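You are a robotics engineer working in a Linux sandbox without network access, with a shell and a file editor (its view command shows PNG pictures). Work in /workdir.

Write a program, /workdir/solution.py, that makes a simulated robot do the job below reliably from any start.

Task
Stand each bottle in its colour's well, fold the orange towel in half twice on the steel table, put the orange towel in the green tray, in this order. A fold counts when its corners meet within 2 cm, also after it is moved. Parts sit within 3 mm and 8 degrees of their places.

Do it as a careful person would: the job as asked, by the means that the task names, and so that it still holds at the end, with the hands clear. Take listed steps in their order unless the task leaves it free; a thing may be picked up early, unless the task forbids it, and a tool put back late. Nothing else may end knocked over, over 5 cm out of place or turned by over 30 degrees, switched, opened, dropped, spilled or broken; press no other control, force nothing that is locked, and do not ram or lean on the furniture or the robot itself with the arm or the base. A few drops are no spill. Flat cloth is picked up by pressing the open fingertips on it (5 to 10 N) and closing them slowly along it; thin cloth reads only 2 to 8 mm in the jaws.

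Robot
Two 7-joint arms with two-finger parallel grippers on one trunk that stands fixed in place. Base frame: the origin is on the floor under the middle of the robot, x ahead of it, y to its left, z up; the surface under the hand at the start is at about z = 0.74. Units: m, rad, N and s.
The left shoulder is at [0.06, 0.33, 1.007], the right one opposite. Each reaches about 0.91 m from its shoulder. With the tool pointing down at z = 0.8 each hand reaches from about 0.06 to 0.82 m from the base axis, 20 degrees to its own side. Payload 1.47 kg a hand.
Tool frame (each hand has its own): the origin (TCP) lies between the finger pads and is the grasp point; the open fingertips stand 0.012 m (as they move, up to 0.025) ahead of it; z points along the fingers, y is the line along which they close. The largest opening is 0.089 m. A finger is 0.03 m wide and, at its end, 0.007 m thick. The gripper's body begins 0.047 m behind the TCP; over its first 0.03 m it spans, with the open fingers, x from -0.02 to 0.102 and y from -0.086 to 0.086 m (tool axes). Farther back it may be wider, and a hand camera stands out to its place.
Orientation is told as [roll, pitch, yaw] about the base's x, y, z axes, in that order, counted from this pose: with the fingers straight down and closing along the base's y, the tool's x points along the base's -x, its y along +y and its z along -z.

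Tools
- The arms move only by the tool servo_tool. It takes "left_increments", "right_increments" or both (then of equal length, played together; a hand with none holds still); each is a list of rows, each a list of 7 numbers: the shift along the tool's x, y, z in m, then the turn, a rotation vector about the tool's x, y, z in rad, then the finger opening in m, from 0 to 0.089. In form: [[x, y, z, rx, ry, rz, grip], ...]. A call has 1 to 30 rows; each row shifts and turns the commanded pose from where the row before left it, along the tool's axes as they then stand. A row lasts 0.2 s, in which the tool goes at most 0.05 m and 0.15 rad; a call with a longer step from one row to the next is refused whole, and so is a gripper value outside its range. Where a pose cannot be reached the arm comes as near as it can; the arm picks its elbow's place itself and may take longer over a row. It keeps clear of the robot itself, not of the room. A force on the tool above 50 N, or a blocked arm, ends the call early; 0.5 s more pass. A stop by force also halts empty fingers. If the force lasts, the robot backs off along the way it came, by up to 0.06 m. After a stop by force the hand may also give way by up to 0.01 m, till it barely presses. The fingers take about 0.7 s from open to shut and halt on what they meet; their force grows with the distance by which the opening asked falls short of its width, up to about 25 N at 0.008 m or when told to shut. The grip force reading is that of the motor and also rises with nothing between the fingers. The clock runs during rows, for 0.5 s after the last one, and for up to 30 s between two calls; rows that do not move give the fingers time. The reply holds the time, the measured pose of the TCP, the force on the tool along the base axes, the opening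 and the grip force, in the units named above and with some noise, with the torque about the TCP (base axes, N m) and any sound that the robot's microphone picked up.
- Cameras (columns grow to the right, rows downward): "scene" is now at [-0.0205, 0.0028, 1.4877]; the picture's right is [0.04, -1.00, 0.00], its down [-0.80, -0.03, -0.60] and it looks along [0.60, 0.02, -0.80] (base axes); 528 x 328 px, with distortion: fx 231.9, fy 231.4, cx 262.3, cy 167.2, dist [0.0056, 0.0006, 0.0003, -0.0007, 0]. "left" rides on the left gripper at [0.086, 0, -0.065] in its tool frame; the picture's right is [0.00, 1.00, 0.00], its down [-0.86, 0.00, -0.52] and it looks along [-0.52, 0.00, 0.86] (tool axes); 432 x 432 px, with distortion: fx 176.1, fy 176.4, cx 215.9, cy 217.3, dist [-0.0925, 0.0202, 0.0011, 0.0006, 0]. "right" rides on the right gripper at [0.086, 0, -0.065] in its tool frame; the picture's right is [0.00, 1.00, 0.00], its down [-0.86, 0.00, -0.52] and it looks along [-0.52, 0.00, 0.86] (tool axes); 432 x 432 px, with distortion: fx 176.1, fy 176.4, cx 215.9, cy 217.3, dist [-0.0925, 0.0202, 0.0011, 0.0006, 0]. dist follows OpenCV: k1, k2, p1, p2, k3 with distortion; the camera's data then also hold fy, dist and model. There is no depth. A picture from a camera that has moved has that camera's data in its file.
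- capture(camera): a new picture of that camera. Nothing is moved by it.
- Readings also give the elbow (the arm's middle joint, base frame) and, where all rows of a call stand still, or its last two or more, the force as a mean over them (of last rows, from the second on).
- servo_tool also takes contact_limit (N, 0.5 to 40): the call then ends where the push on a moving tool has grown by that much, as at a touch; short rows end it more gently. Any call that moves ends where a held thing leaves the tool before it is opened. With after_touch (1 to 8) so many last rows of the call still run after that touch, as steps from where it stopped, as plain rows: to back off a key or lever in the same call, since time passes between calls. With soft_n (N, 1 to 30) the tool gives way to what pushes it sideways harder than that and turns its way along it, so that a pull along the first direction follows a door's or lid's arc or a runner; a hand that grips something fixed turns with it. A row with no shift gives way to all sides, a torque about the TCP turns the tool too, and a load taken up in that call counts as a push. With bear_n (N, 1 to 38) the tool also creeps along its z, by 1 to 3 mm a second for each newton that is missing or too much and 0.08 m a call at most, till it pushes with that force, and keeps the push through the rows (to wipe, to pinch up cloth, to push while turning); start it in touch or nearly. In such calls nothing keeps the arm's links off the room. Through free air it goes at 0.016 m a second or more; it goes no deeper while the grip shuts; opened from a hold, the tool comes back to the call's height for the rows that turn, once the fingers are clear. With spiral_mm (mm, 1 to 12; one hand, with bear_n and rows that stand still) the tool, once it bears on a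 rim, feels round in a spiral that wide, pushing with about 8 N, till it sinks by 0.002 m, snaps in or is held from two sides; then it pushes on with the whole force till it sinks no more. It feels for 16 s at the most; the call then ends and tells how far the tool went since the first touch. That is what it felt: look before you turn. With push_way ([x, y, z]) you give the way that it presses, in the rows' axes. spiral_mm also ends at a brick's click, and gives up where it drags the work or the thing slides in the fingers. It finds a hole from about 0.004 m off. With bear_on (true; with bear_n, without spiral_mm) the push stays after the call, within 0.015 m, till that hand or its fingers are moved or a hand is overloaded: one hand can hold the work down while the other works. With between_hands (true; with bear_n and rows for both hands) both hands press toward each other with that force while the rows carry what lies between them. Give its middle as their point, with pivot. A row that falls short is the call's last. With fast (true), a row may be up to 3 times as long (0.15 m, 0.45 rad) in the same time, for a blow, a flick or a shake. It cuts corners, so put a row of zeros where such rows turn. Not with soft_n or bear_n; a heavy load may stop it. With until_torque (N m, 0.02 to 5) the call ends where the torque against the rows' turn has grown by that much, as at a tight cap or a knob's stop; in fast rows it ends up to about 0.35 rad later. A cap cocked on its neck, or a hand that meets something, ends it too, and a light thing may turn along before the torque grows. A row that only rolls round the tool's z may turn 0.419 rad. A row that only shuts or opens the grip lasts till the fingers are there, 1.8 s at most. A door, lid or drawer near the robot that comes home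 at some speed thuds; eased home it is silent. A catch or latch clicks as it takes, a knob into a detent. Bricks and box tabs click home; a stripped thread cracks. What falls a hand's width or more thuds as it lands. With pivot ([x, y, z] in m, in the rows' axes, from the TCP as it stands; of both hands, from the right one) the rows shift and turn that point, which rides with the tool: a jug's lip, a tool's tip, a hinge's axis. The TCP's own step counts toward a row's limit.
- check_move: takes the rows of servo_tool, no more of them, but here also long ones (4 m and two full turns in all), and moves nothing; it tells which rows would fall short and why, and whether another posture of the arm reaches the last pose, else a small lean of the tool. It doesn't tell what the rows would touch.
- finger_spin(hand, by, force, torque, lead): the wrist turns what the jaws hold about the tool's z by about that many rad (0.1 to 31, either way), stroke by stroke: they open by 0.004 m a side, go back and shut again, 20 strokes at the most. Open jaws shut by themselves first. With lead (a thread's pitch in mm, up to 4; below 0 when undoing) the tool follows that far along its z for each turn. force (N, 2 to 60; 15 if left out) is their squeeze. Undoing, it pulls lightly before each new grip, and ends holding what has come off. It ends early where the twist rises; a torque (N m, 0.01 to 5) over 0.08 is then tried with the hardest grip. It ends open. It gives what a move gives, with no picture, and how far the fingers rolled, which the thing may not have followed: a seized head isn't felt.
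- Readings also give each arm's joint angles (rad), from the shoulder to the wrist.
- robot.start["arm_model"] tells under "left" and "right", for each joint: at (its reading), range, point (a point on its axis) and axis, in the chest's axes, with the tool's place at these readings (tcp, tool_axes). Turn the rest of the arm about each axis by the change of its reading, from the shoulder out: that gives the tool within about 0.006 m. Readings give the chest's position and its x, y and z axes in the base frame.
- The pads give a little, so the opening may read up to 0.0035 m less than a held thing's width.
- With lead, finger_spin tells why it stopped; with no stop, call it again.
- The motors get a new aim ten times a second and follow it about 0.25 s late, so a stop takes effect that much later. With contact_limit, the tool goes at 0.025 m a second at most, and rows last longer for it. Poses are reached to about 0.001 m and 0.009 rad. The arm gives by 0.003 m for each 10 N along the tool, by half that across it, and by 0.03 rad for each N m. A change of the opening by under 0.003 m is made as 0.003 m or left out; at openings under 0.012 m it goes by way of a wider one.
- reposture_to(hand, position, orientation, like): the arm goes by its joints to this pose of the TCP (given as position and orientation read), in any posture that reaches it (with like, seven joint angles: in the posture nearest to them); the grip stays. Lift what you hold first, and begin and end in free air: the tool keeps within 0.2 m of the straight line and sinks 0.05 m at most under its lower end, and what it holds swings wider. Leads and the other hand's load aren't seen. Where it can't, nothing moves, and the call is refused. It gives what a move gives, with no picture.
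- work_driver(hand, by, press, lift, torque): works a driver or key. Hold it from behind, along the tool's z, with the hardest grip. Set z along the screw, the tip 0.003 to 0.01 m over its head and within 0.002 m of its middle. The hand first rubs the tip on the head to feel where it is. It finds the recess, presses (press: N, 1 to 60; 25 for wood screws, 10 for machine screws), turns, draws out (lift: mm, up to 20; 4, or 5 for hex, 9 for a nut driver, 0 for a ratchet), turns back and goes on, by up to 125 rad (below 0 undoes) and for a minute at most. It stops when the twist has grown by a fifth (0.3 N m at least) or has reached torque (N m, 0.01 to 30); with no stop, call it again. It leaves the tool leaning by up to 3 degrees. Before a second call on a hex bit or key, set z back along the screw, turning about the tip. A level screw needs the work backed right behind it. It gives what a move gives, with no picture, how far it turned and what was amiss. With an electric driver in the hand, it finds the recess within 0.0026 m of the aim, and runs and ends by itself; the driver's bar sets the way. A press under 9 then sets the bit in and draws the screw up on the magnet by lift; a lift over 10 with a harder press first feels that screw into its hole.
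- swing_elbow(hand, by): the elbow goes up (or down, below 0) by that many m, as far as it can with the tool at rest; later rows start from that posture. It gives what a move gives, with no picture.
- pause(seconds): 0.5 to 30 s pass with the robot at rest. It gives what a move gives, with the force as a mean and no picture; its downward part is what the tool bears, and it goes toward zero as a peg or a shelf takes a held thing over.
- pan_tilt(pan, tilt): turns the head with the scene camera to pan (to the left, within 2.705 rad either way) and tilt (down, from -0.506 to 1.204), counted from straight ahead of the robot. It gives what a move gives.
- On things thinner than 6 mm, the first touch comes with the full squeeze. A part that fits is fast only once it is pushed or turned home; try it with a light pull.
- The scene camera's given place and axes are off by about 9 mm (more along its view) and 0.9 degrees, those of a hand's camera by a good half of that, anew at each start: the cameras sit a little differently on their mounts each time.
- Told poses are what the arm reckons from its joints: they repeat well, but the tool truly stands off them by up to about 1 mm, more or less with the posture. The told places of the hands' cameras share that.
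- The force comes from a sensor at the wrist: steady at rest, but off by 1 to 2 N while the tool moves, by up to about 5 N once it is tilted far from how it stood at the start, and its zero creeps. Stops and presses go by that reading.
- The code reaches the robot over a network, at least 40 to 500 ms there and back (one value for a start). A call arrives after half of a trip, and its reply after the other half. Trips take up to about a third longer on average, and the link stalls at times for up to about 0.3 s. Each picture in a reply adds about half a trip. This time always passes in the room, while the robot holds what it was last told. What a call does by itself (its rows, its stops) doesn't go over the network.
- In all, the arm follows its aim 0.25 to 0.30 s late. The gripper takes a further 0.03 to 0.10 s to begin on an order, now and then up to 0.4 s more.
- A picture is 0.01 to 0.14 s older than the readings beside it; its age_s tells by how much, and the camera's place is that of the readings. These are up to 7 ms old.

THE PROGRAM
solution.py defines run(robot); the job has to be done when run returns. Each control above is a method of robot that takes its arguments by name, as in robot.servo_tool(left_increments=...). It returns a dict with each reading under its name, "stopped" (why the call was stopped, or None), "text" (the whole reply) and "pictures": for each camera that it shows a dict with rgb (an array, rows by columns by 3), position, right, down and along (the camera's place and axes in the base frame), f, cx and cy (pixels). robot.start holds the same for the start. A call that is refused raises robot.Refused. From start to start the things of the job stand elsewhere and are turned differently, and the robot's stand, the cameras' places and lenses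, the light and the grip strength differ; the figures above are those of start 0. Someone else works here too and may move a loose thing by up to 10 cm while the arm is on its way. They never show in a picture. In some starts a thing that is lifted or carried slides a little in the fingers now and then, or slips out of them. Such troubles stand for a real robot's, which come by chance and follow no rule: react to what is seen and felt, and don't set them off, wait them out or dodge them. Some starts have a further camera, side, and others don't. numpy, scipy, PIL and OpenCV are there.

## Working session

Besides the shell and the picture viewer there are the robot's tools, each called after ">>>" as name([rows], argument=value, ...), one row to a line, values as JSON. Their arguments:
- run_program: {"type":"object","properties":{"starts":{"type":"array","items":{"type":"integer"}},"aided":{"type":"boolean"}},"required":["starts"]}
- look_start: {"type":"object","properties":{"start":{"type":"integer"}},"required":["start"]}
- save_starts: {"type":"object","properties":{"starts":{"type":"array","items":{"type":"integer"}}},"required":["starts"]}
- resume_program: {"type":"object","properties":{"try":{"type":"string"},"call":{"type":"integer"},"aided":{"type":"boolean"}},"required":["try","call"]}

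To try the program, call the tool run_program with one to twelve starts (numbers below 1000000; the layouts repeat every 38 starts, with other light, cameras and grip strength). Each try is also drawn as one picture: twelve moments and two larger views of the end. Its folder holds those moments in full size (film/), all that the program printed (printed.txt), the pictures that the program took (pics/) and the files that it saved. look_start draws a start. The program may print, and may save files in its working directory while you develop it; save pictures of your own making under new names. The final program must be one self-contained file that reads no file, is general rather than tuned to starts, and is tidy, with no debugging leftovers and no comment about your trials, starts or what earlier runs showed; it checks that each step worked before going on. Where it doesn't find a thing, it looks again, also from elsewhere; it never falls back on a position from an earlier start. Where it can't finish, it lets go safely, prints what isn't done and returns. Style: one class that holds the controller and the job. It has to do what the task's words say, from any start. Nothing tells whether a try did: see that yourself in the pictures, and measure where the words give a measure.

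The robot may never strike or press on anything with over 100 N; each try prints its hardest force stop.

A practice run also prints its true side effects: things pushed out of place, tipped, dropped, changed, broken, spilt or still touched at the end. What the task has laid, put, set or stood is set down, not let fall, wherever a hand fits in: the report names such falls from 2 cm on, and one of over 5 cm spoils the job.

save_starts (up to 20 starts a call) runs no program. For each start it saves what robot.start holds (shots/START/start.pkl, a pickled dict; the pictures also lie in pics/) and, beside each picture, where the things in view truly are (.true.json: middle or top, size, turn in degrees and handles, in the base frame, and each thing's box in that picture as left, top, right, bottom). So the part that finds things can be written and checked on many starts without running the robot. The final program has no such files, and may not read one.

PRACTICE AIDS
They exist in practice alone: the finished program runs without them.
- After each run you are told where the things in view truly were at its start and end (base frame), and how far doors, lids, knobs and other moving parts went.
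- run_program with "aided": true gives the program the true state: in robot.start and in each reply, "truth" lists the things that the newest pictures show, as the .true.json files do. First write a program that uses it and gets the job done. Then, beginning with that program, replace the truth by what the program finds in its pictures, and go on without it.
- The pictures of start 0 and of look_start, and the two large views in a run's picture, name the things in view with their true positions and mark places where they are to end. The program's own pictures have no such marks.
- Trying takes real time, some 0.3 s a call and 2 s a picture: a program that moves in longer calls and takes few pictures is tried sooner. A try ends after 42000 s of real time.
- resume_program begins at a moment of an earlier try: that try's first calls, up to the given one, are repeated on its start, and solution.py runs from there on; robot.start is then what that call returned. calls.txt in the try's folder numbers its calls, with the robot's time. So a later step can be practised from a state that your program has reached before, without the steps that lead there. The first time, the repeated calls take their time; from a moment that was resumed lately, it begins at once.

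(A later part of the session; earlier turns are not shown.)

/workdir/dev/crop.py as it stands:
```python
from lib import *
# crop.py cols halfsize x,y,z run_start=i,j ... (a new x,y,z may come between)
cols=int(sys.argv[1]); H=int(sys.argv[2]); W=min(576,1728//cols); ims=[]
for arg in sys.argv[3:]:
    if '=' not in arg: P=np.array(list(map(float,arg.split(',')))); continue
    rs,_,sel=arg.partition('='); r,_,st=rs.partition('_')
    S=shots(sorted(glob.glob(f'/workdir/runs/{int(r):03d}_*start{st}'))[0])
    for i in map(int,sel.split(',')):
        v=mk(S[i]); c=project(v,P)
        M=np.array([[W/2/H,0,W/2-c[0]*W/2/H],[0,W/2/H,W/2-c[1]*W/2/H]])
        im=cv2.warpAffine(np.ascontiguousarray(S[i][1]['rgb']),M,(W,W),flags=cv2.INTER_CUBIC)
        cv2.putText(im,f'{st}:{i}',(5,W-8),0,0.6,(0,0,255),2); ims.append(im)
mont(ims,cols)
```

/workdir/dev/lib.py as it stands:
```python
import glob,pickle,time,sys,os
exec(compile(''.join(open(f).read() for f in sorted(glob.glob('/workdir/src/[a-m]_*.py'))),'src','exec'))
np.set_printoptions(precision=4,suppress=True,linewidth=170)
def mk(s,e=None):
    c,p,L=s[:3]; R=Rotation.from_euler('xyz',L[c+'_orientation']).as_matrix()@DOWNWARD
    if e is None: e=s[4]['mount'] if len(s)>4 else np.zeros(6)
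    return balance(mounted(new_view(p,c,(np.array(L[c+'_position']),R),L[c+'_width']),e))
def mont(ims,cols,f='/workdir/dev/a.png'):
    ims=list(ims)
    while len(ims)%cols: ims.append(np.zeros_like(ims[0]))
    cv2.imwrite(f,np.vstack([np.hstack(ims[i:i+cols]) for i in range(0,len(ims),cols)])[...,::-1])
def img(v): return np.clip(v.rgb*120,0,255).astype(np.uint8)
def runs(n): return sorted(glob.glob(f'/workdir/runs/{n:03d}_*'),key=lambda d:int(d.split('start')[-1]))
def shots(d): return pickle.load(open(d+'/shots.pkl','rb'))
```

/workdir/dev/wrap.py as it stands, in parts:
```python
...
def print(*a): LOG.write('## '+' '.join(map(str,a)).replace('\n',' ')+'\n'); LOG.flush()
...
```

```bash
cd /workdir; for s in 924 886 848; do echo == $s; grep -E "spread_towel" runs/032_start$s/log.txt | grep -vE "travel|park" | sed -e 's/ M\[[^]]*\]//; s/, /,/g; s/<spread_towel//' | cut -c1-150 | grep -E "squeeze|hang_and|shift" | head -9 ; done
```

```text
== 924
312 624 squeeze l  p[0.5563,0.1216,0.7672] F[0.1,0.1,0.1] w0.0025 g25 q[0.4,0.5,0.0,2.0,-0.0,0.7,-1.3]  
312 624 squeeze r  p[0.499,-0.2106,0.7669] F[0.9,0.4,0.0] w0.0025 g25 q[0.2,0.3,0.0,2.3,-0.0,0.5,-1.1]  
314 630 hang_and_lay l  p[0.6711,0.0759,1.0396] F[-0.1,0.0,-0.2] w0.0025 g25 q[0.4,1.0,0.0,0.4,-0.0,1.8,-1.2]  
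314 630 hang_and_lay r  p[0.6549,-0.2603,1.0397] F[0.4,-0.1,-0.8] w0.0025 g24 q[0.1,0.4,-0.0,1.2,0.0,1.4,-1.4]  
315 630 hang_and_lay l  p[0.6719,0.0759,1.0391] F[0.3,-0.2,0.0] w0.0025 g25 q[0.4,1.0,0.0,0.4,-0.0,1.8,-1.2]  
315 630 hang_and_lay r  p[0.6844,-0.2704,1.041] F[0.8,0.5,-0.9] w0.0025 g25 q[0.1,0.6,-0.0,1.0,0.0,1.5,-1.4]  
316 632 hang_and_lay l  p[0.6718,0.0752,1.0395] F[0.5,-2.2,0.3] w0.0025 g25 q[0.4,1.0,0.0,0.4,-0.0,1.8,-1.2]  
316 632 hang_and_lay r  p[0.7132,-0.2826,1.041] F[0.8,1.7,-0.8] w0.0025 g25 q[0.1,0.8,-0.0,0.7,0.0,1.7,-1.5]  
317 633 hang_and_lay l  p[0.6727,0.0752,1.0374] F[0.6,-2.1,-0.1] w0.0025 g25 q[0.4,1.0,0.0,0.4,-0.0,1.8,-1.2]  
== 886
277 535 squeeze l  p[0.4181,0.0195,0.7664] F[0.4,0.6,0.4] w0.0020 g24 q[0.6,0.4,0.1,2.2,-0.1,0.5,-0.5]  
277 535 squeeze r  p[0.4955,-0.2364,0.767] F[0.0,0.4,0.2] w0.0028 g24 q[0.2,0.3,0.0,2.3,-0.0,0.5,-1.6]  
279 541 hang_and_lay l  p[0.6446,0.0194,1.039] F[0.3,0.3,0.1] w0.0020 g24 q[0.5,1.0,0.1,0.4,-0.1,1.8,-1.0]  
279 541 hang_and_lay r  p[0.6745,-0.2459,1.0412] F[0.1,0.3,-0.5] w0.0028 g24 q[0.1,0.6,0.0,1.1,-0.0,1.5,-1.5]  
280 542 hang_and_lay l  p[0.6452,0.0199,1.0384] F[0.0,0.3,0.1] w0.0020 g24 q[0.5,1.0,0.1,0.4,-0.1,1.8,-1.0]  
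280 542 hang_and_lay r  p[0.6983,-0.2483,1.0406] F[-0.2,0.8,-0.8] w0.0028 g23 q[0.1,0.7,0.0,0.8,-0.0,1.6,-1.5]  
281 544 hang_and_lay l  p[0.6457,0.0203,1.0379] F[0.4,0.3,-0.1] w0.0020 g24 q[0.5,1.0,0.1,0.4,-0.1,1.8,-1.0]  
281 544 hang_and_lay r  p[0.7141,-0.2505,1.0414] F[0.2,1.1,-0.6] w0.0028 g24 q[0.1,0.9,0.0,0.5,-0.0,1.8,-1.5]  
282 544 hang_and_lay l  p[0.6457,0.0206,1.0381] F[0.1,0.0,0.2] w0.0020 g24 q[0.5,1.0,0.1,0.4,-0.1,1.8,-1.0]  
== 848
329 671 squeeze l  p[0.5473,0.1077,0.7668] F[0.3,0.0,0.2] w0.0020 g28 q[0.4,0.5,0.0,2.0,-0.0,0.6,-1.4]  
329 671 squeeze r  p[0.466,-0.223,0.7665] F[0.4,0.3,2.5] w0.0025 g28 q[0.2,0.2,0.0,2.4,-0.0,0.5,-1.1]  
331 677 hang_and_lay l  p[0.6705,0.0735,1.0398] F[0.0,-0.2,-0.3] w0.0020 g28 q[0.4,0.9,0.0,0.5,-0.0,1.8,-1.3]  
331 677 hang_and_lay r  p[0.6521,-0.2666,1.0406] F[-0.1,0.5,0.1] w0.0025 g28 q[0.1,0.4,-0.0,1.3,0.0,1.5,-1.4]  
332 678 hang_and_lay l  p[0.6713,0.0736,1.039] F[0.0,-0.1,-0.1] w0.0020 g28 q[0.4,0.9,0.0,0.4,-0.0,1.8,-1.3]  
332 678 hang_and_lay r  p[0.6831,-0.2748,1.0407] F[0.2,0.2,-0.5] w0.0025 g28 q[0.1,0.6,-0.0,1.0,0.0,1.5,-1.4]  
333 679 hang_and_lay l  p[0.6712,0.0729,1.0394] F[0.7,-2.0,0.6] w0.0020 g28 q[0.4,0.9,0.0,0.4,-0.0,1.8,-1.3]  
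333 679 hang_and_lay r  p[0.7132,-0.2831,1.0441] F[-0.1,2.5,1.1] w0.0025 g28 q[0.1,0.8,-0.0,0.6,0.0,1.7,-1.5]  
334 680 hang_and_lay l  p[0.6722,0.0728,1.0372] F[0.4,-3.0,-0.4] w0.0020 g28 q[0.4,1.0,0.0,0.4,-0.0,1.8,-1.3]  
```

```bash
cd /workdir; grep -E "T towel|drag_towel.*bear_n" runs/032_start886/log.txt | sed -e 's/ M\[[^]]*\]//; s/ q\[[^]]*\]//; s/, /,/g' | cut -c1-130 | head -9; for s in 936 898 974 958 964; do grep -E "drag_towel.*bear_n" runs/032_start$s/log.txt | grep -oE "F\[[^]]*\]" | paste -sd' '; done; for s in 936 898 974 924 848 977 939 901; do echo -n "$s g$(grep -E 'squeeze<tug' runs/032_start$s/log.txt | head -1 | grep -oE ' g[0-9]+') "; grep -E "shift<tug_free|unpinch<tug.*w0.04" runs/032_start$s/log.txt | python3 -c "
import sys,re,numpy as np
o=[];c=[]
for l in sys.stdin:
    if 'unpinch' in l: o.append((max(c),c[-2:],len(c))); c=[]
    else: c.append(int(np.linalg.norm(eval(re.search(r' F(\[[^]]*\])',l).group(1)))))
print(o)"; done; cd dev; python3 crop.py 4 135 0.6,-0.07,0.74 32_886=3,48 0.55,0.02,0.74 32_974=36,37,38,39 0.55,-0.03,0.74 32_977=36,37 32_939=36,37,38,39
```

```text
   T towel [[0.438,-0.285,0.741],[0.717,-0.31,0.741],[0.759,0.108,0.741],[0.483,0.125,0.741]] dmax 507
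12 21 drag_towel<clear_the_rack r {'bear_n': 4} p[0.5069,0.0248,0.7628] F[2.6,0.6,3.6] w0.0601 g0  
   T towel [[0.433,-0.277,0.741],[0.713,-0.297,0.741],[0.76,0.109,0.741],[0.489,0.125,0.741]] dmax 505
21 36 drag_towel<clear_the_rack r {'bear_n': 4} p[0.5148,0.0826,0.763] F[5.4,-0.5,3.0] w0.0601 g1  
   T towel [[0.468,-0.288,0.741],[0.687,-0.113,0.741],[0.388,0.129,0.704],[0.408,0.053,0.557]] dmax 426
   T towel [[0.684,-0.281,0.741],[0.681,-0.142,0.741],[0.598,0.126,0.741],[0.616,0.025,0.741]] dmax 415
F[2.4, 0.4, 3.5] F[3.5, -0.3, 3.9]
F[2.9, 0.4, 3.8] F[3.7, 0.3, 3.9]
F[2.3, 0.4, 2.9] F[2.8, -0.2, 3.5]
F[1.7, 0.0, 3.2]
F[1.0, -0.2, 3.9]
936 g g28 [(37, [36, 35], 25), (38, [38, 38], 25), (40, [33, 35], 25), (39, [37, 39], 25), (38, [36, 36], 25), (39, [38, 37], 25)]
898 g g27 [(37, [34, 26], 25), (37, [35, 35], 25), (36, [35, 35], 25), (37, [36, 36], 25), (34, [32, 26], 25), (37, [35, 33], 25)]
974 g g27 [(38, [36, 38], 25), (16, [15, 16], 25), (38, [38, 38], 25), (36, [35, 0], 19)]
924 g g20 [(10, [10, 8], 25), (22, [22, 0], 16)]
848 g g28 [(21, [21, 0], 17)]
977 g g8 [(17, [9, 12], 25), (35, [35, 0], 23)]
939 g g28 [(43, [43, 0], 23)]
901 g g28 [(35, [35, 0], 15)]
```

View /workdir/dev/a.png

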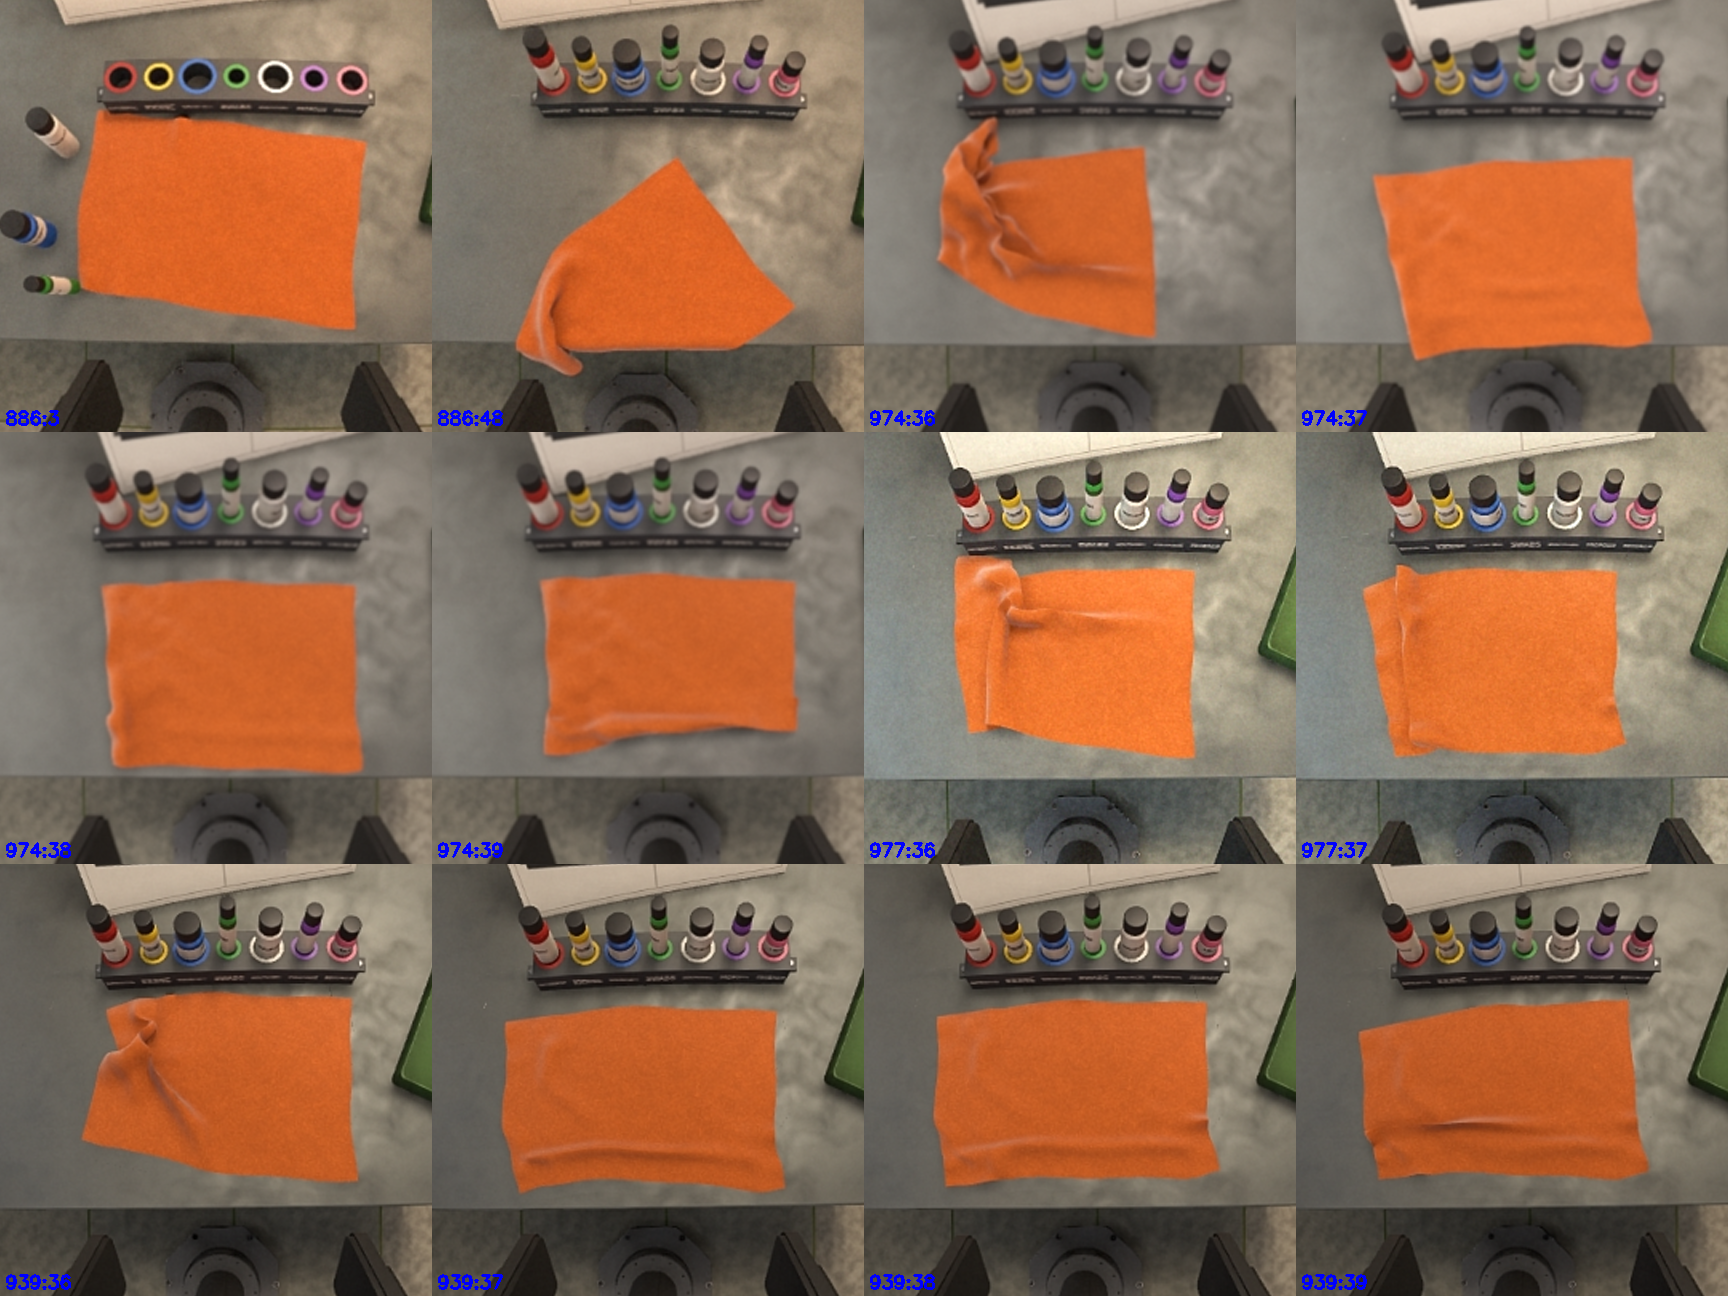

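```bash
cd /workdir; wc -l src/*.py; cat src/a_*.py src/b_*.py
```

```text
  210 src/a_head.py
  197 src/b_cam.py
  122 src/c_bottle.py
   63 src/d_cloth.py
  187 src/e_ctrl.py
  342 src/f_bottles.py
  433 src/g_towel.py
 1554 total
"""Stand seven bottles in their wells, fold the towel twice and lay it in the tray."""
from itertools import product
from types import SimpleNamespace

import cv2
import numpy as np
from scipy.ndimage import gaussian_filter1d, map_coordinates, maximum_filter
from scipy.optimize import least_squares
from scipy.spatial import KDTree
from scipy.spatial.transform import Rotation

UP = np.array([0.0, 0.0, 1.0])
AHEAD = np.array([1.0, 0.0, 0.0])
LEFT = np.array([0.0, 1.0, 0.0])
TABLE = 0.74

# The bottles, in the order of their wells from left to right.
NAMES = ("red", "yellow", "blue", "green", "white", "purple", "pink")
RADIUS = np.array([0.032, 0.027, 0.040, 0.022, 0.035, 0.025, 0.030]) / 2
HEIGHT = np.array([0.089, 0.079, 0.069, 0.094, 0.074, 0.084, 0.064])
WHITE = NAMES.index("white")
LABEL = 0.027                   # the height at which a label begins
CAP = 0.9 * RADIUS - 0.0008     # the radius of each cap
# Hue in degrees, the spread of that hue, and the least saturation.
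HUES = {"red": (0, 9, 0.30), "yellow": (49, 13, 0.30), "blue": (220, 20, 0.25), "green": (124, 22, 0.22),
        "purple": (272, 22, 0.22), "pink": (-20, 11, 0.22), "towel": (21, 11, 0.40), "tray": (93, 24, 0.08)}

# The rack: the height of its top, how far its front is from the wells, their pitch, the width of the ring round each.
RACK_TOP = TABLE + 0.0303
RACK_FRONT = 0.037
PITCH = 0.055
RING = 0.0071
WELL_DEPTH = 0.026
# How far the table reaches from the middle well toward the robot, and to each side.
TABLE_FRONT, TABLE_SIDE = 0.39, 0.62

TOWEL = np.array([0.28, 0.42])
HANG = 0.153                    # how far the twice folded towel hangs below the fingertips
TRAY = np.array([0.28, 0.22])
TRAY_FLOOR, TRAY_RIM = TABLE + 0.004, TABLE + 0.03

# How a hand can hold a standing bottle: its lean, and how far the TCP is below the bottle's top.
GRIPS = ((0.0, 0.015), (0.25, 0.015), (0.45, 0.015), (0.6, 0.015), (0.25, 0.006), (0.45, 0.006), (0.6, 0.006))
OPEN = 0.089
LOOK_DOWN = 0.54                # the lean at which a hand's camera looks straight down
CARRY = TABLE + 0.115           # a carried bottle's foot, or a fingertip, clears every bottle at this height

CAMERA = np.array([0.086, 0.0, -0.065])
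DOWNWARD = np.diag([-1.0, 1.0, -1.0])
HANDS = ("left", "right")
PARK = {"left": np.array([0.32, 0.58, 1.03]), "right": np.array([0.32, -0.58, 1.03])}
ACROSS = 0.28                   # how far a hand may go past the robot's middle, toward the parked hand
SHOULDER = {"left": np.array([0.06, 0.33, 1.007]), "right": np.array([0.06, -0.33, 1.007])}


# ---------------------------------------------------------------- geometry

def unit(v):
    return v / np.linalg.norm(v)


def at(p, z):
    return np.array([p[0], p[1], z])


def level(angle):
    return np.array([np.cos(angle), np.sin(angle), 0.0])


def bearing(v):
    return np.arctan2(v[1], v[0])


def wrap(angle, period=2 * np.pi):
    return (angle + period / 2) % period - period / 2


def turn(vector):
    return cv2.Rodrigues(np.asarray(vector, float))[0]


def turn_vector(matrix):
    return Rotation.from_matrix(matrix).as_rotvec()


def tool(head, lean=0.0):
    """Tool axes with the camera toward `head` and the fingers leaning that way by `lean`."""
    c, s = np.cos(lean), np.sin(lean)
    return turn(UP * head) @ np.array([[c, 0, s], [0, -1, 0], [s, 0, -c]])


def tilted(axes, way, angle):
    """The same axes, tilted so that the fingers point toward the level direction `way`."""
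    return turn(np.cross(way, UP) * angle) @ axes


def tip_reach(width):
    """How far the fingertips stand ahead of the TCP."""
    return np.interp(width, [0, 0.02, 0.04, 0.06, 0.089], [0.025, 0.0245, 0.023, 0.020, 0.012])


def grid(*axes):
    return np.stack(np.meshgrid(*axes, indexing="ij"), -1)


def ramp(value, low, high):
    return np.clip((value - low) / (high - low), 0, 1)


def circle(count):
    angles = np.linspace(0, 2 * np.pi, count, endpoint=False)
    return np.c_[np.cos(angles), np.sin(angles), 0 * angles]


def other(hand):
    return HANDS[hand == "left"]


def tips_at(point, axes):
    """The pose of a shut hand whose fingertips are at `point`."""
    return point - axes[:, 2] * 0.024, axes


def inner_tip_at(point, axes, outward, roll, width, reach=None):
    """The pose, rolled about the level axes' x, that has the pad edge of the finger opposite `outward` at `point`."""
    rolled = tilted(axes, -outward, roll)
    across = outward * np.cos(roll) - UP * np.sin(roll)
    return point + across * width / 2 - rolled[:, 2] * (tip_reach(width) if reach is None else reach), rolled


def moved_along(pose, before, after):
    """A hand's pose at a bottle, shifted and turned about the vertical as the bottle is: from one (foot, axis) to another."""
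    swing = turn(UP * (bearing(after[1]) - bearing(before[1])))
    return after[0] + swing @ (pose[0] - before[0]), swing @ pose[1]


def row(start, goal, width):
    """The servo_tool row that leads from one pose to another."""
    return [*map(float, (goal[0] - start[0]) @ start[1]), *map(float, turn_vector(start[1].T @ goal[1])), float(width)]


def still(width, count=1):
    return [[0.0] * 6 + [float(width)]] * count


def swing_between(hand, start, goal):
    """Split a change of pose into a swing about the vertical that keeps the wrist in range, and the rest."""
    sides = [bearing(place - SHOULDER[hand]) for place, _ in (start, goal)]
    heads = [bearing(axes[:, 1]) + np.pi / 2 for _, axes in (start, goal)]
    swing = wrap(heads[1] - sides[1]) - wrap(heads[0] - sides[0]) + wrap(sides[1] - sides[0])
    return swing, turn_vector(start[1].T @ turn(-UP * swing) @ goal[1])


# ---------------------------------------------------------------- the arm and the room it needs

def forward(arm, joints):
    """The tool's place and axes, and each joint's point and axis, in the chest's frame."""
    rotation, shift, points, axes = np.eye(3), np.zeros(3), [], []
    for point, axis, angle in zip(np.array(arm["point"]), np.array(arm["axis"]), joints - arm["at"]):
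        points.append(rotation @ point + shift)
        axes.append(rotation @ axis)
        step = turn(unit(axis) * angle)
        shift, rotation = shift + rotation @ (point - step @ point), rotation @ step
    return rotation @ arm["tcp"] + shift, rotation @ np.array(arm["tool_axes"]).T, np.array(points), np.array(axes)


def inverse(arm, hand, place, axes):
    """Joint angles, elbow up, for a pose in the chest's frame; None if it is out of reach."""
    mirror = 1 if hand == "right" else -1
    side = bearing(place - arm["point"][0])
    joints = np.array([mirror * side, 0.2, 0, 1.9, 0, 1.0, -mirror * wrap(bearing(axes[:, 1]) + np.pi / 2 - side)])
    low, high = np.array(arm["range"]).T
    for _ in range(40):
        tcp, rotation, points, hinges = forward(arm, joints)
        error = np.r_[place - tcp, 0.3 * cv2.Rodrigues(axes @ rotation.T)[0].ravel(), -0.03 * joints[2]]
        if abs(error).max() < 2e-4:
            break
        jacobian = np.vstack([np.cross(hinges, tcp - points).T, 0.3 * hinges.T, 0.03 * np.eye(7)[2]])
        change = np.linalg.solve(jacobian.T @ jacobian + 1e-4 * np.eye(7), jacobian.T @ error)
        joints = np.clip(joints + change * min(1, 0.4 / (abs(change).max() + 1e-9)), low + 0.1, high - 0.1)
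    return joints if np.linalg.norm(error[:6]) < 0.002 else None


def hand_boxes(width):
    """Boxes round the fingers, the palm, the camera and the wrist, in tool axes: (box, low or high, xyz)."""
    tip, boxes = tip_reach(width), []
    for front, back, thick, wide in ((0, 0.02, 0.010, 0.016), (0.02, 0.036, 0.013, 0.016),
                                     (0.036, 0.047, 0.023, 0.018), (0.047, 0.08, 0.038, 0.02)):
        boxes += [[[-wide, y, tip - back], [wide, y + thick, tip - front]] for y in (width / 2, -width / 2 - thick)]
    return np.array(boxes + [[[-0.04, -0.065, -0.16], [0.04, 0.065, -0.05]],
                             [[0.0, -0.04, -0.11], [0.104, 0.04, -0.047]],
                             [[-0.05, -0.05, -0.28], [0.05, 0.05, -0.16]]])


def box_corners(boxes):
    return np.array([grid(*box.T).reshape(-1, 3) for box in boxes]).reshape(-1, 3)


def box_distance(points, low, high):
    """The distance of points from a box; below zero inside it."""
    beyond = np.maximum(low - points, points - high)
    return np.linalg.norm(np.maximum(beyond, 0), axis=-1) + np.minimum(beyond.max(-1), 0)


def bottle_surface(k, foot, axis):
    side = unit(np.cross(axis, AHEAD if axis[2] > 0.7 else UP))
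    ring = circle(10)[:, :2] @ np.array([side, np.cross(axis, side)]) * RADIUS[k]
    body = [foot + axis * t + ring for t in np.linspace(0, HEIGHT[k] - 0.016, 7)]
    return np.vstack(body + [foot + axis * HEIGHT[k] + share * ring for share in (0.3, 0.82)])


# ---------------------------------------------------------------- pictures

def new_view(picture, hand, pose, width):
    return SimpleNamespace(
        hand=hand, pose=pose, width=width, rgb=picture["rgb"].astype(np.float32), masks={}, hsv=None,
        told_at=np.array(picture["position"], float),
        told_axes=np.array([picture["right"], picture["down"], picture["along"]], float).T,
        lens=np.array([[picture["f"], 0, picture["cx"]], [0, picture.get("fy", picture["f"]), picture["cy"]], [0, 0, 1]]),
        dist=np.array(picture.get("dist", np.zeros(5)), float))


def mounted(view, error):
    """Correct the camera's told place and axes by its mounting error: a shift and a turn in its own axes."""
    view.at = view.told_at + view.told_axes @ error[:3]
    view.axes = view.told_axes @ turn(error[3:])
    return view


def project(view, points):
    local = (points - view.at) @ view.axes
    depth = np.maximum(local[..., 2], 1e-3)
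    x, y = local[..., 0] / depth, local[..., 1] / depth
    k1, k2, p1, p2 = view.dist[:4]
    r = np.minimum(x * x + y * y, 9.0)
    gain = 1 + k1 * r + k2 * r * r
    u = x * gain + 2 * p1 * x * y + p2 * (r + 2 * x * x)
    v = y * gain + 2 * p2 * x * y + p1 * (r + 2 * y * y)
    return np.clip(np.stack([u, v], -1) * view.lens.diagonal()[:2] + view.lens[:2, 2], -2e3, 2e3)


def on_plane(view, pixels, z):
    """Where the rays through these pixels meet the level plane at height z."""
    flat = cv2.undistortPointsIter(np.asarray(pixels, float).reshape(-1, 1, 2), view.lens, view.dist,
                                   None, None, (cv2.TERM_CRITERIA_COUNT, 12, 0)).reshape(-1, 2)
    rays = np.c_[flat, np.ones(len(flat))] @ view.axes.T
    return view.at + rays * (z - view.at[2]) / np.minimum(rays[:, 2:], -1e-3)


def sample(image, pixels, outside=0.0):
    return map_coordinates(image, [pixels[..., 1], pixels[..., 0]], order=1, cval=outside)


def balance(view):
    """Take out the colour cast and the exposure, with the steel table as grey; mark what the hand hides."""
    rows, columns = view.rgb.shape[:2]
    place, axes = view.pose
    view.clear = np.ones((rows, columns), np.float32)
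    palm = np.array([[0.02, -0.1, -0.07], [0.042, 0.1, -0.05]])
    for box in [*hand_boxes(view.width)[:8], palm]:
        points = grid(*np.linspace(*box, 5).T).reshape(-1, 3)
        hull = cv2.convexHull(project(view, place + points @ axes.T).astype(np.int32))
        cv2.fillConvexPoly(view.clear, hull, 0)
    view.clear = cv2.erode(view.clear, np.ones((5, 5)))
    pixels = grid(np.arange(0, columns, 4), np.arange(0, rows, 4)).reshape(-1, 2)
    spots, colours = on_plane(view, pixels, TABLE), view.rgb[pixels[:, 1], pixels[:, 0]] + 1
    grey = ((view.clear[pixels[:, 1], pixels[:, 0]] > 0) & (colours.max(1) < 1.5 * colours.min(1))
            & (colours.max(1) < 235) & (colours.min(1) > 35))
    steel = grey & (abs(spots[:, 0] - 0.62) < 0.25) & (abs(spots[:, 1]) < 0.6)
    colours = colours[steel] if steel.sum() > 100 else colours[grey] if grey.sum() > 100 else np.full((1, 3), 128.0)
    gain = np.median(colours / colours.mean(1, keepdims=True), 0) * np.median(colours.mean(1))
    # An overexposed channel is brighter than it reads, so it is not toned down.
    view.rgb = (view.rgb / (gain + (gain.min() - gain) * ramp(view.rgb, 235, 252))).astype(np.float32)
    view.hsv = cv2.cvtColor(cv2.GaussianBlur(view.rgb, (0, 0), 0.6) + 0.03, cv2.COLOR_RGB2HSV)
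    view.value = view.rgb.max(2)
    return view


def mask(view, name):
    """How well each pixel shows this colour, from 0 to 1."""
    if name not in view.masks:
        hue, saturation, value = np.moveaxis(view.hsv, 2, 0)
        if name == "white":
            match = ramp(value, 0.75, 1.25) * ramp(saturation, 0.35, 0.2)
        elif name == "paper":
            match = ramp(value, 1.15, 1.45) * ramp(saturation, 0.35, 0.2)
        elif name == "tinted":
            match = ramp(saturation, 0.2, 0.4)
        elif name == "dark":
            match = ramp(value, 0.9, 0.45) * ramp(saturation, 0.45, 0.3)
        else:
            centre, spread, least = HUES[name]
            # Dark things beside the towel glow in its colour, so only what is bright counts as towel.
            dim, bright = (0.5, 0.9) if name == "towel" else (0.12, 0.25)
            match = (ramp(abs(wrap(hue - centre, 360)), 1.4 * spread, 0.7 * spread)
                     * ramp(saturation, 0.6 * least, 1.4 * least) * ramp(value, dim, bright))
        view.masks[name] = (match * view.clear).astype(np.float32)
    return view.masks[name]


def steps(profiles, offsets):
    """The offset and the strength of the steepest fall along each profile."""
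    slope = -gaussian_filter1d(profiles, 2, axis=-1, order=1, mode="nearest")
    whole = np.isfinite(slope).all(-1)
    slope = np.nan_to_num(slope)
    best = slope[..., 1:-1].argmax(-1)[..., None] + 1
    a, b, c = (np.take_along_axis(slope, best + i, -1)[..., 0] for i in (-1, 0, 1))
    part = np.clip(0.5 * (a - c) / np.minimum(a - 2 * b + c, -1e-9), -1, 1)
    return offsets[best[..., 0]] + part * (offsets[1] - offsets[0]), b * whole * (b >= a) * (b >= c)


def robust_solve(matrix, values, scale, weights=1.0):
    """Linear least squares that gives little weight to outliers; returns the solution and the residuals."""
    residual = np.zeros(len(values))
    for width in scale * np.array([8, 8, 4, 2, 1, 1, 1]):
        w = weights / np.sqrt(1 + (residual / width) ** 2)
        solution = np.linalg.lstsq(matrix * w[:, None], values * w, rcond=None)[0]
        residual = values - matrix @ solution
    return solution, residual


# ---------------------------------------------------------------- the rack

def wells_of(rack):
    """The middles of the seven wells; the rack is (x, y, z, yaw) of its middle well."""
    return rack[:3] + np.outer(3 - np.arange(7), level(rack[3] + np.pi / 2)) * PITCH


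def find_rack(views):
    """Match the row of coloured rings on the rack's top; returns the rack and how many rings support it."""
    step = 0.002
    plane = grid(np.arange(0.5, 1.0, step), np.arange(-0.5, 0.45, step), [RACK_TOP])[:, :, 0]
    distance = np.hypot(*np.moveaxis(grid(*[np.arange(-18, 19) * step] * 2), -1, 0))
    pixels = [project(view, plane) for view in views]
    answers = {}
    for k in set(range(7)) - {WHITE}:
        ring = abs(distance - RADIUS[k] - 0.004) < 0.003
        hole, beyond = distance < RADIUS[k] - 0.002, abs(distance - RADIUS[k] - 0.0125) < 0.002
        kernel = ring / ring.sum() - hole / hole.sum() - beyond / beyond.sum()
        seen = [cv2.filter2D(sample(mask(view, NAMES[k]), uv), -1, kernel) for view, uv in zip(views, pixels)]
        answers[k] = maximum_filter(np.clip(np.max(seen, 0), 0, 0.5), 4)
    best = (-1.0,)
    for yaw in np.radians([0, -3, 3, -6, 6]):
        shifts = np.round(wells_of(np.array([0, 0, 0, yaw]))[:, :2] / step).astype(int)
        rings = np.array([np.roll(answer, -shifts[k], (0, 1)) for k, answer in answers.items()])
        total = cv2.GaussianBlur(rings.sum(0), (0, 0), 1.0) * (1 - abs(yaw))
        i, j = np.unravel_index(total.argmax(), total.shape)
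        if total[i, j] > best[0]:
            best = (total[i, j], np.r_[plane[i, j], yaw], int((rings[:, i, j] > 0.12).sum()))
    return best[1:]


def fit_ring(view, centre, k, spans=(0.005, 0.003, 0.002), least=34):
    """Fit the outer edge of ring k near `centre`; returns its middle, or None if too little of it shows."""
    outward, radius = circle(48), RADIUS[k] + RING
    for span in spans:
        offsets = np.arange(-span, span + 1e-9, 0.00025)
        pixels = project(view, centre + outward[:, None] * (radius + offsets)[:, None])
        found, strength = steps(sample(view.value, pixels, np.nan), offsets)
        good = (strength > 0.012) & (sample(view.clear, pixels).min(1) > 0.5)
        if good.sum() < least:
            return None
        solution, residual = robust_solve(np.c_[outward[good, :2], np.ones(good.sum())], found[good], 0.0003)
        centre, radius = centre + at(solution, 0), radius + solution[2]
    fits = (abs(residual) < 0.0006).sum() >= least and abs(radius - RADIUS[k] - RING) < 0.002
    return centre if fits else None


def ring_marks(view, wells):
    """The pixels of the rings' middles in this view, as (k, pixel)."""
    shifts = grid(*[np.arange(-0.02, 0.0201, 0.002)] * 2, [0.0]).reshape(-1, 1, 3)
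    total = 0
    for k, well in enumerate(wells):
        for radius, sign in ((RADIUS[k] + 0.004, 1), (RADIUS[k] - 0.004, -1)):
            pixels = project(view, well + shifts + circle(12) * radius)
            total = total + sign * sample(mask(view, NAMES[k]), pixels).mean(1)
    shift = shifts[np.argmax(total), 0]
    centres = [fit_ring(view, well + shift, k) for k, well in enumerate(wells)]
    return [(k, project(view, centre)) for k, centre in enumerate(centres) if centre is not None]


def calibrate(views, rack, mounts):
    """Solve for the rack and both cameras' mounting errors from the rings in all views."""
    hands = list(mounts)
    state = np.r_[rack, np.ravel([mounts[hand] for hand in hands])]
    leeway = np.r_[0.0002, np.tile([0.005] * 3 + [0.009] * 3, len(hands))]

    def apply(state):
        for view in views:
            mounted(view, state[4:].reshape(-1, 6)[hands.index(view.hand)])
        return wells_of(state[:4])

    def misfit(state):
        wells = apply(state)
        errors = [project(view, wells[k]) - pixel for view, k, pixel in marks]
        return np.r_[np.ravel(errors), 0.2 * np.r_[state[2] - RACK_TOP, state[4:]] / leeway]

    for _ in range(3):
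        wells = apply(state)
        marks = [(view, k, pixel) for view in views for k, pixel in ring_marks(view, wells)]
        fit = least_squares(misfit, state, loss="soft_l1", f_scale=0.3, x_scale=0.001)
        state = fit.x
    apply(state)
    close = np.hypot(*fit.fun[:2 * len(marks)].reshape(-1, 2).T) < 0.7
    support = {hand: sum(ok and mark[0].hand == hand for ok, mark in zip(close, marks)) for hand in hands}
    return state[:4], dict(zip(hands, state[4:].reshape(-1, 6))), support
```

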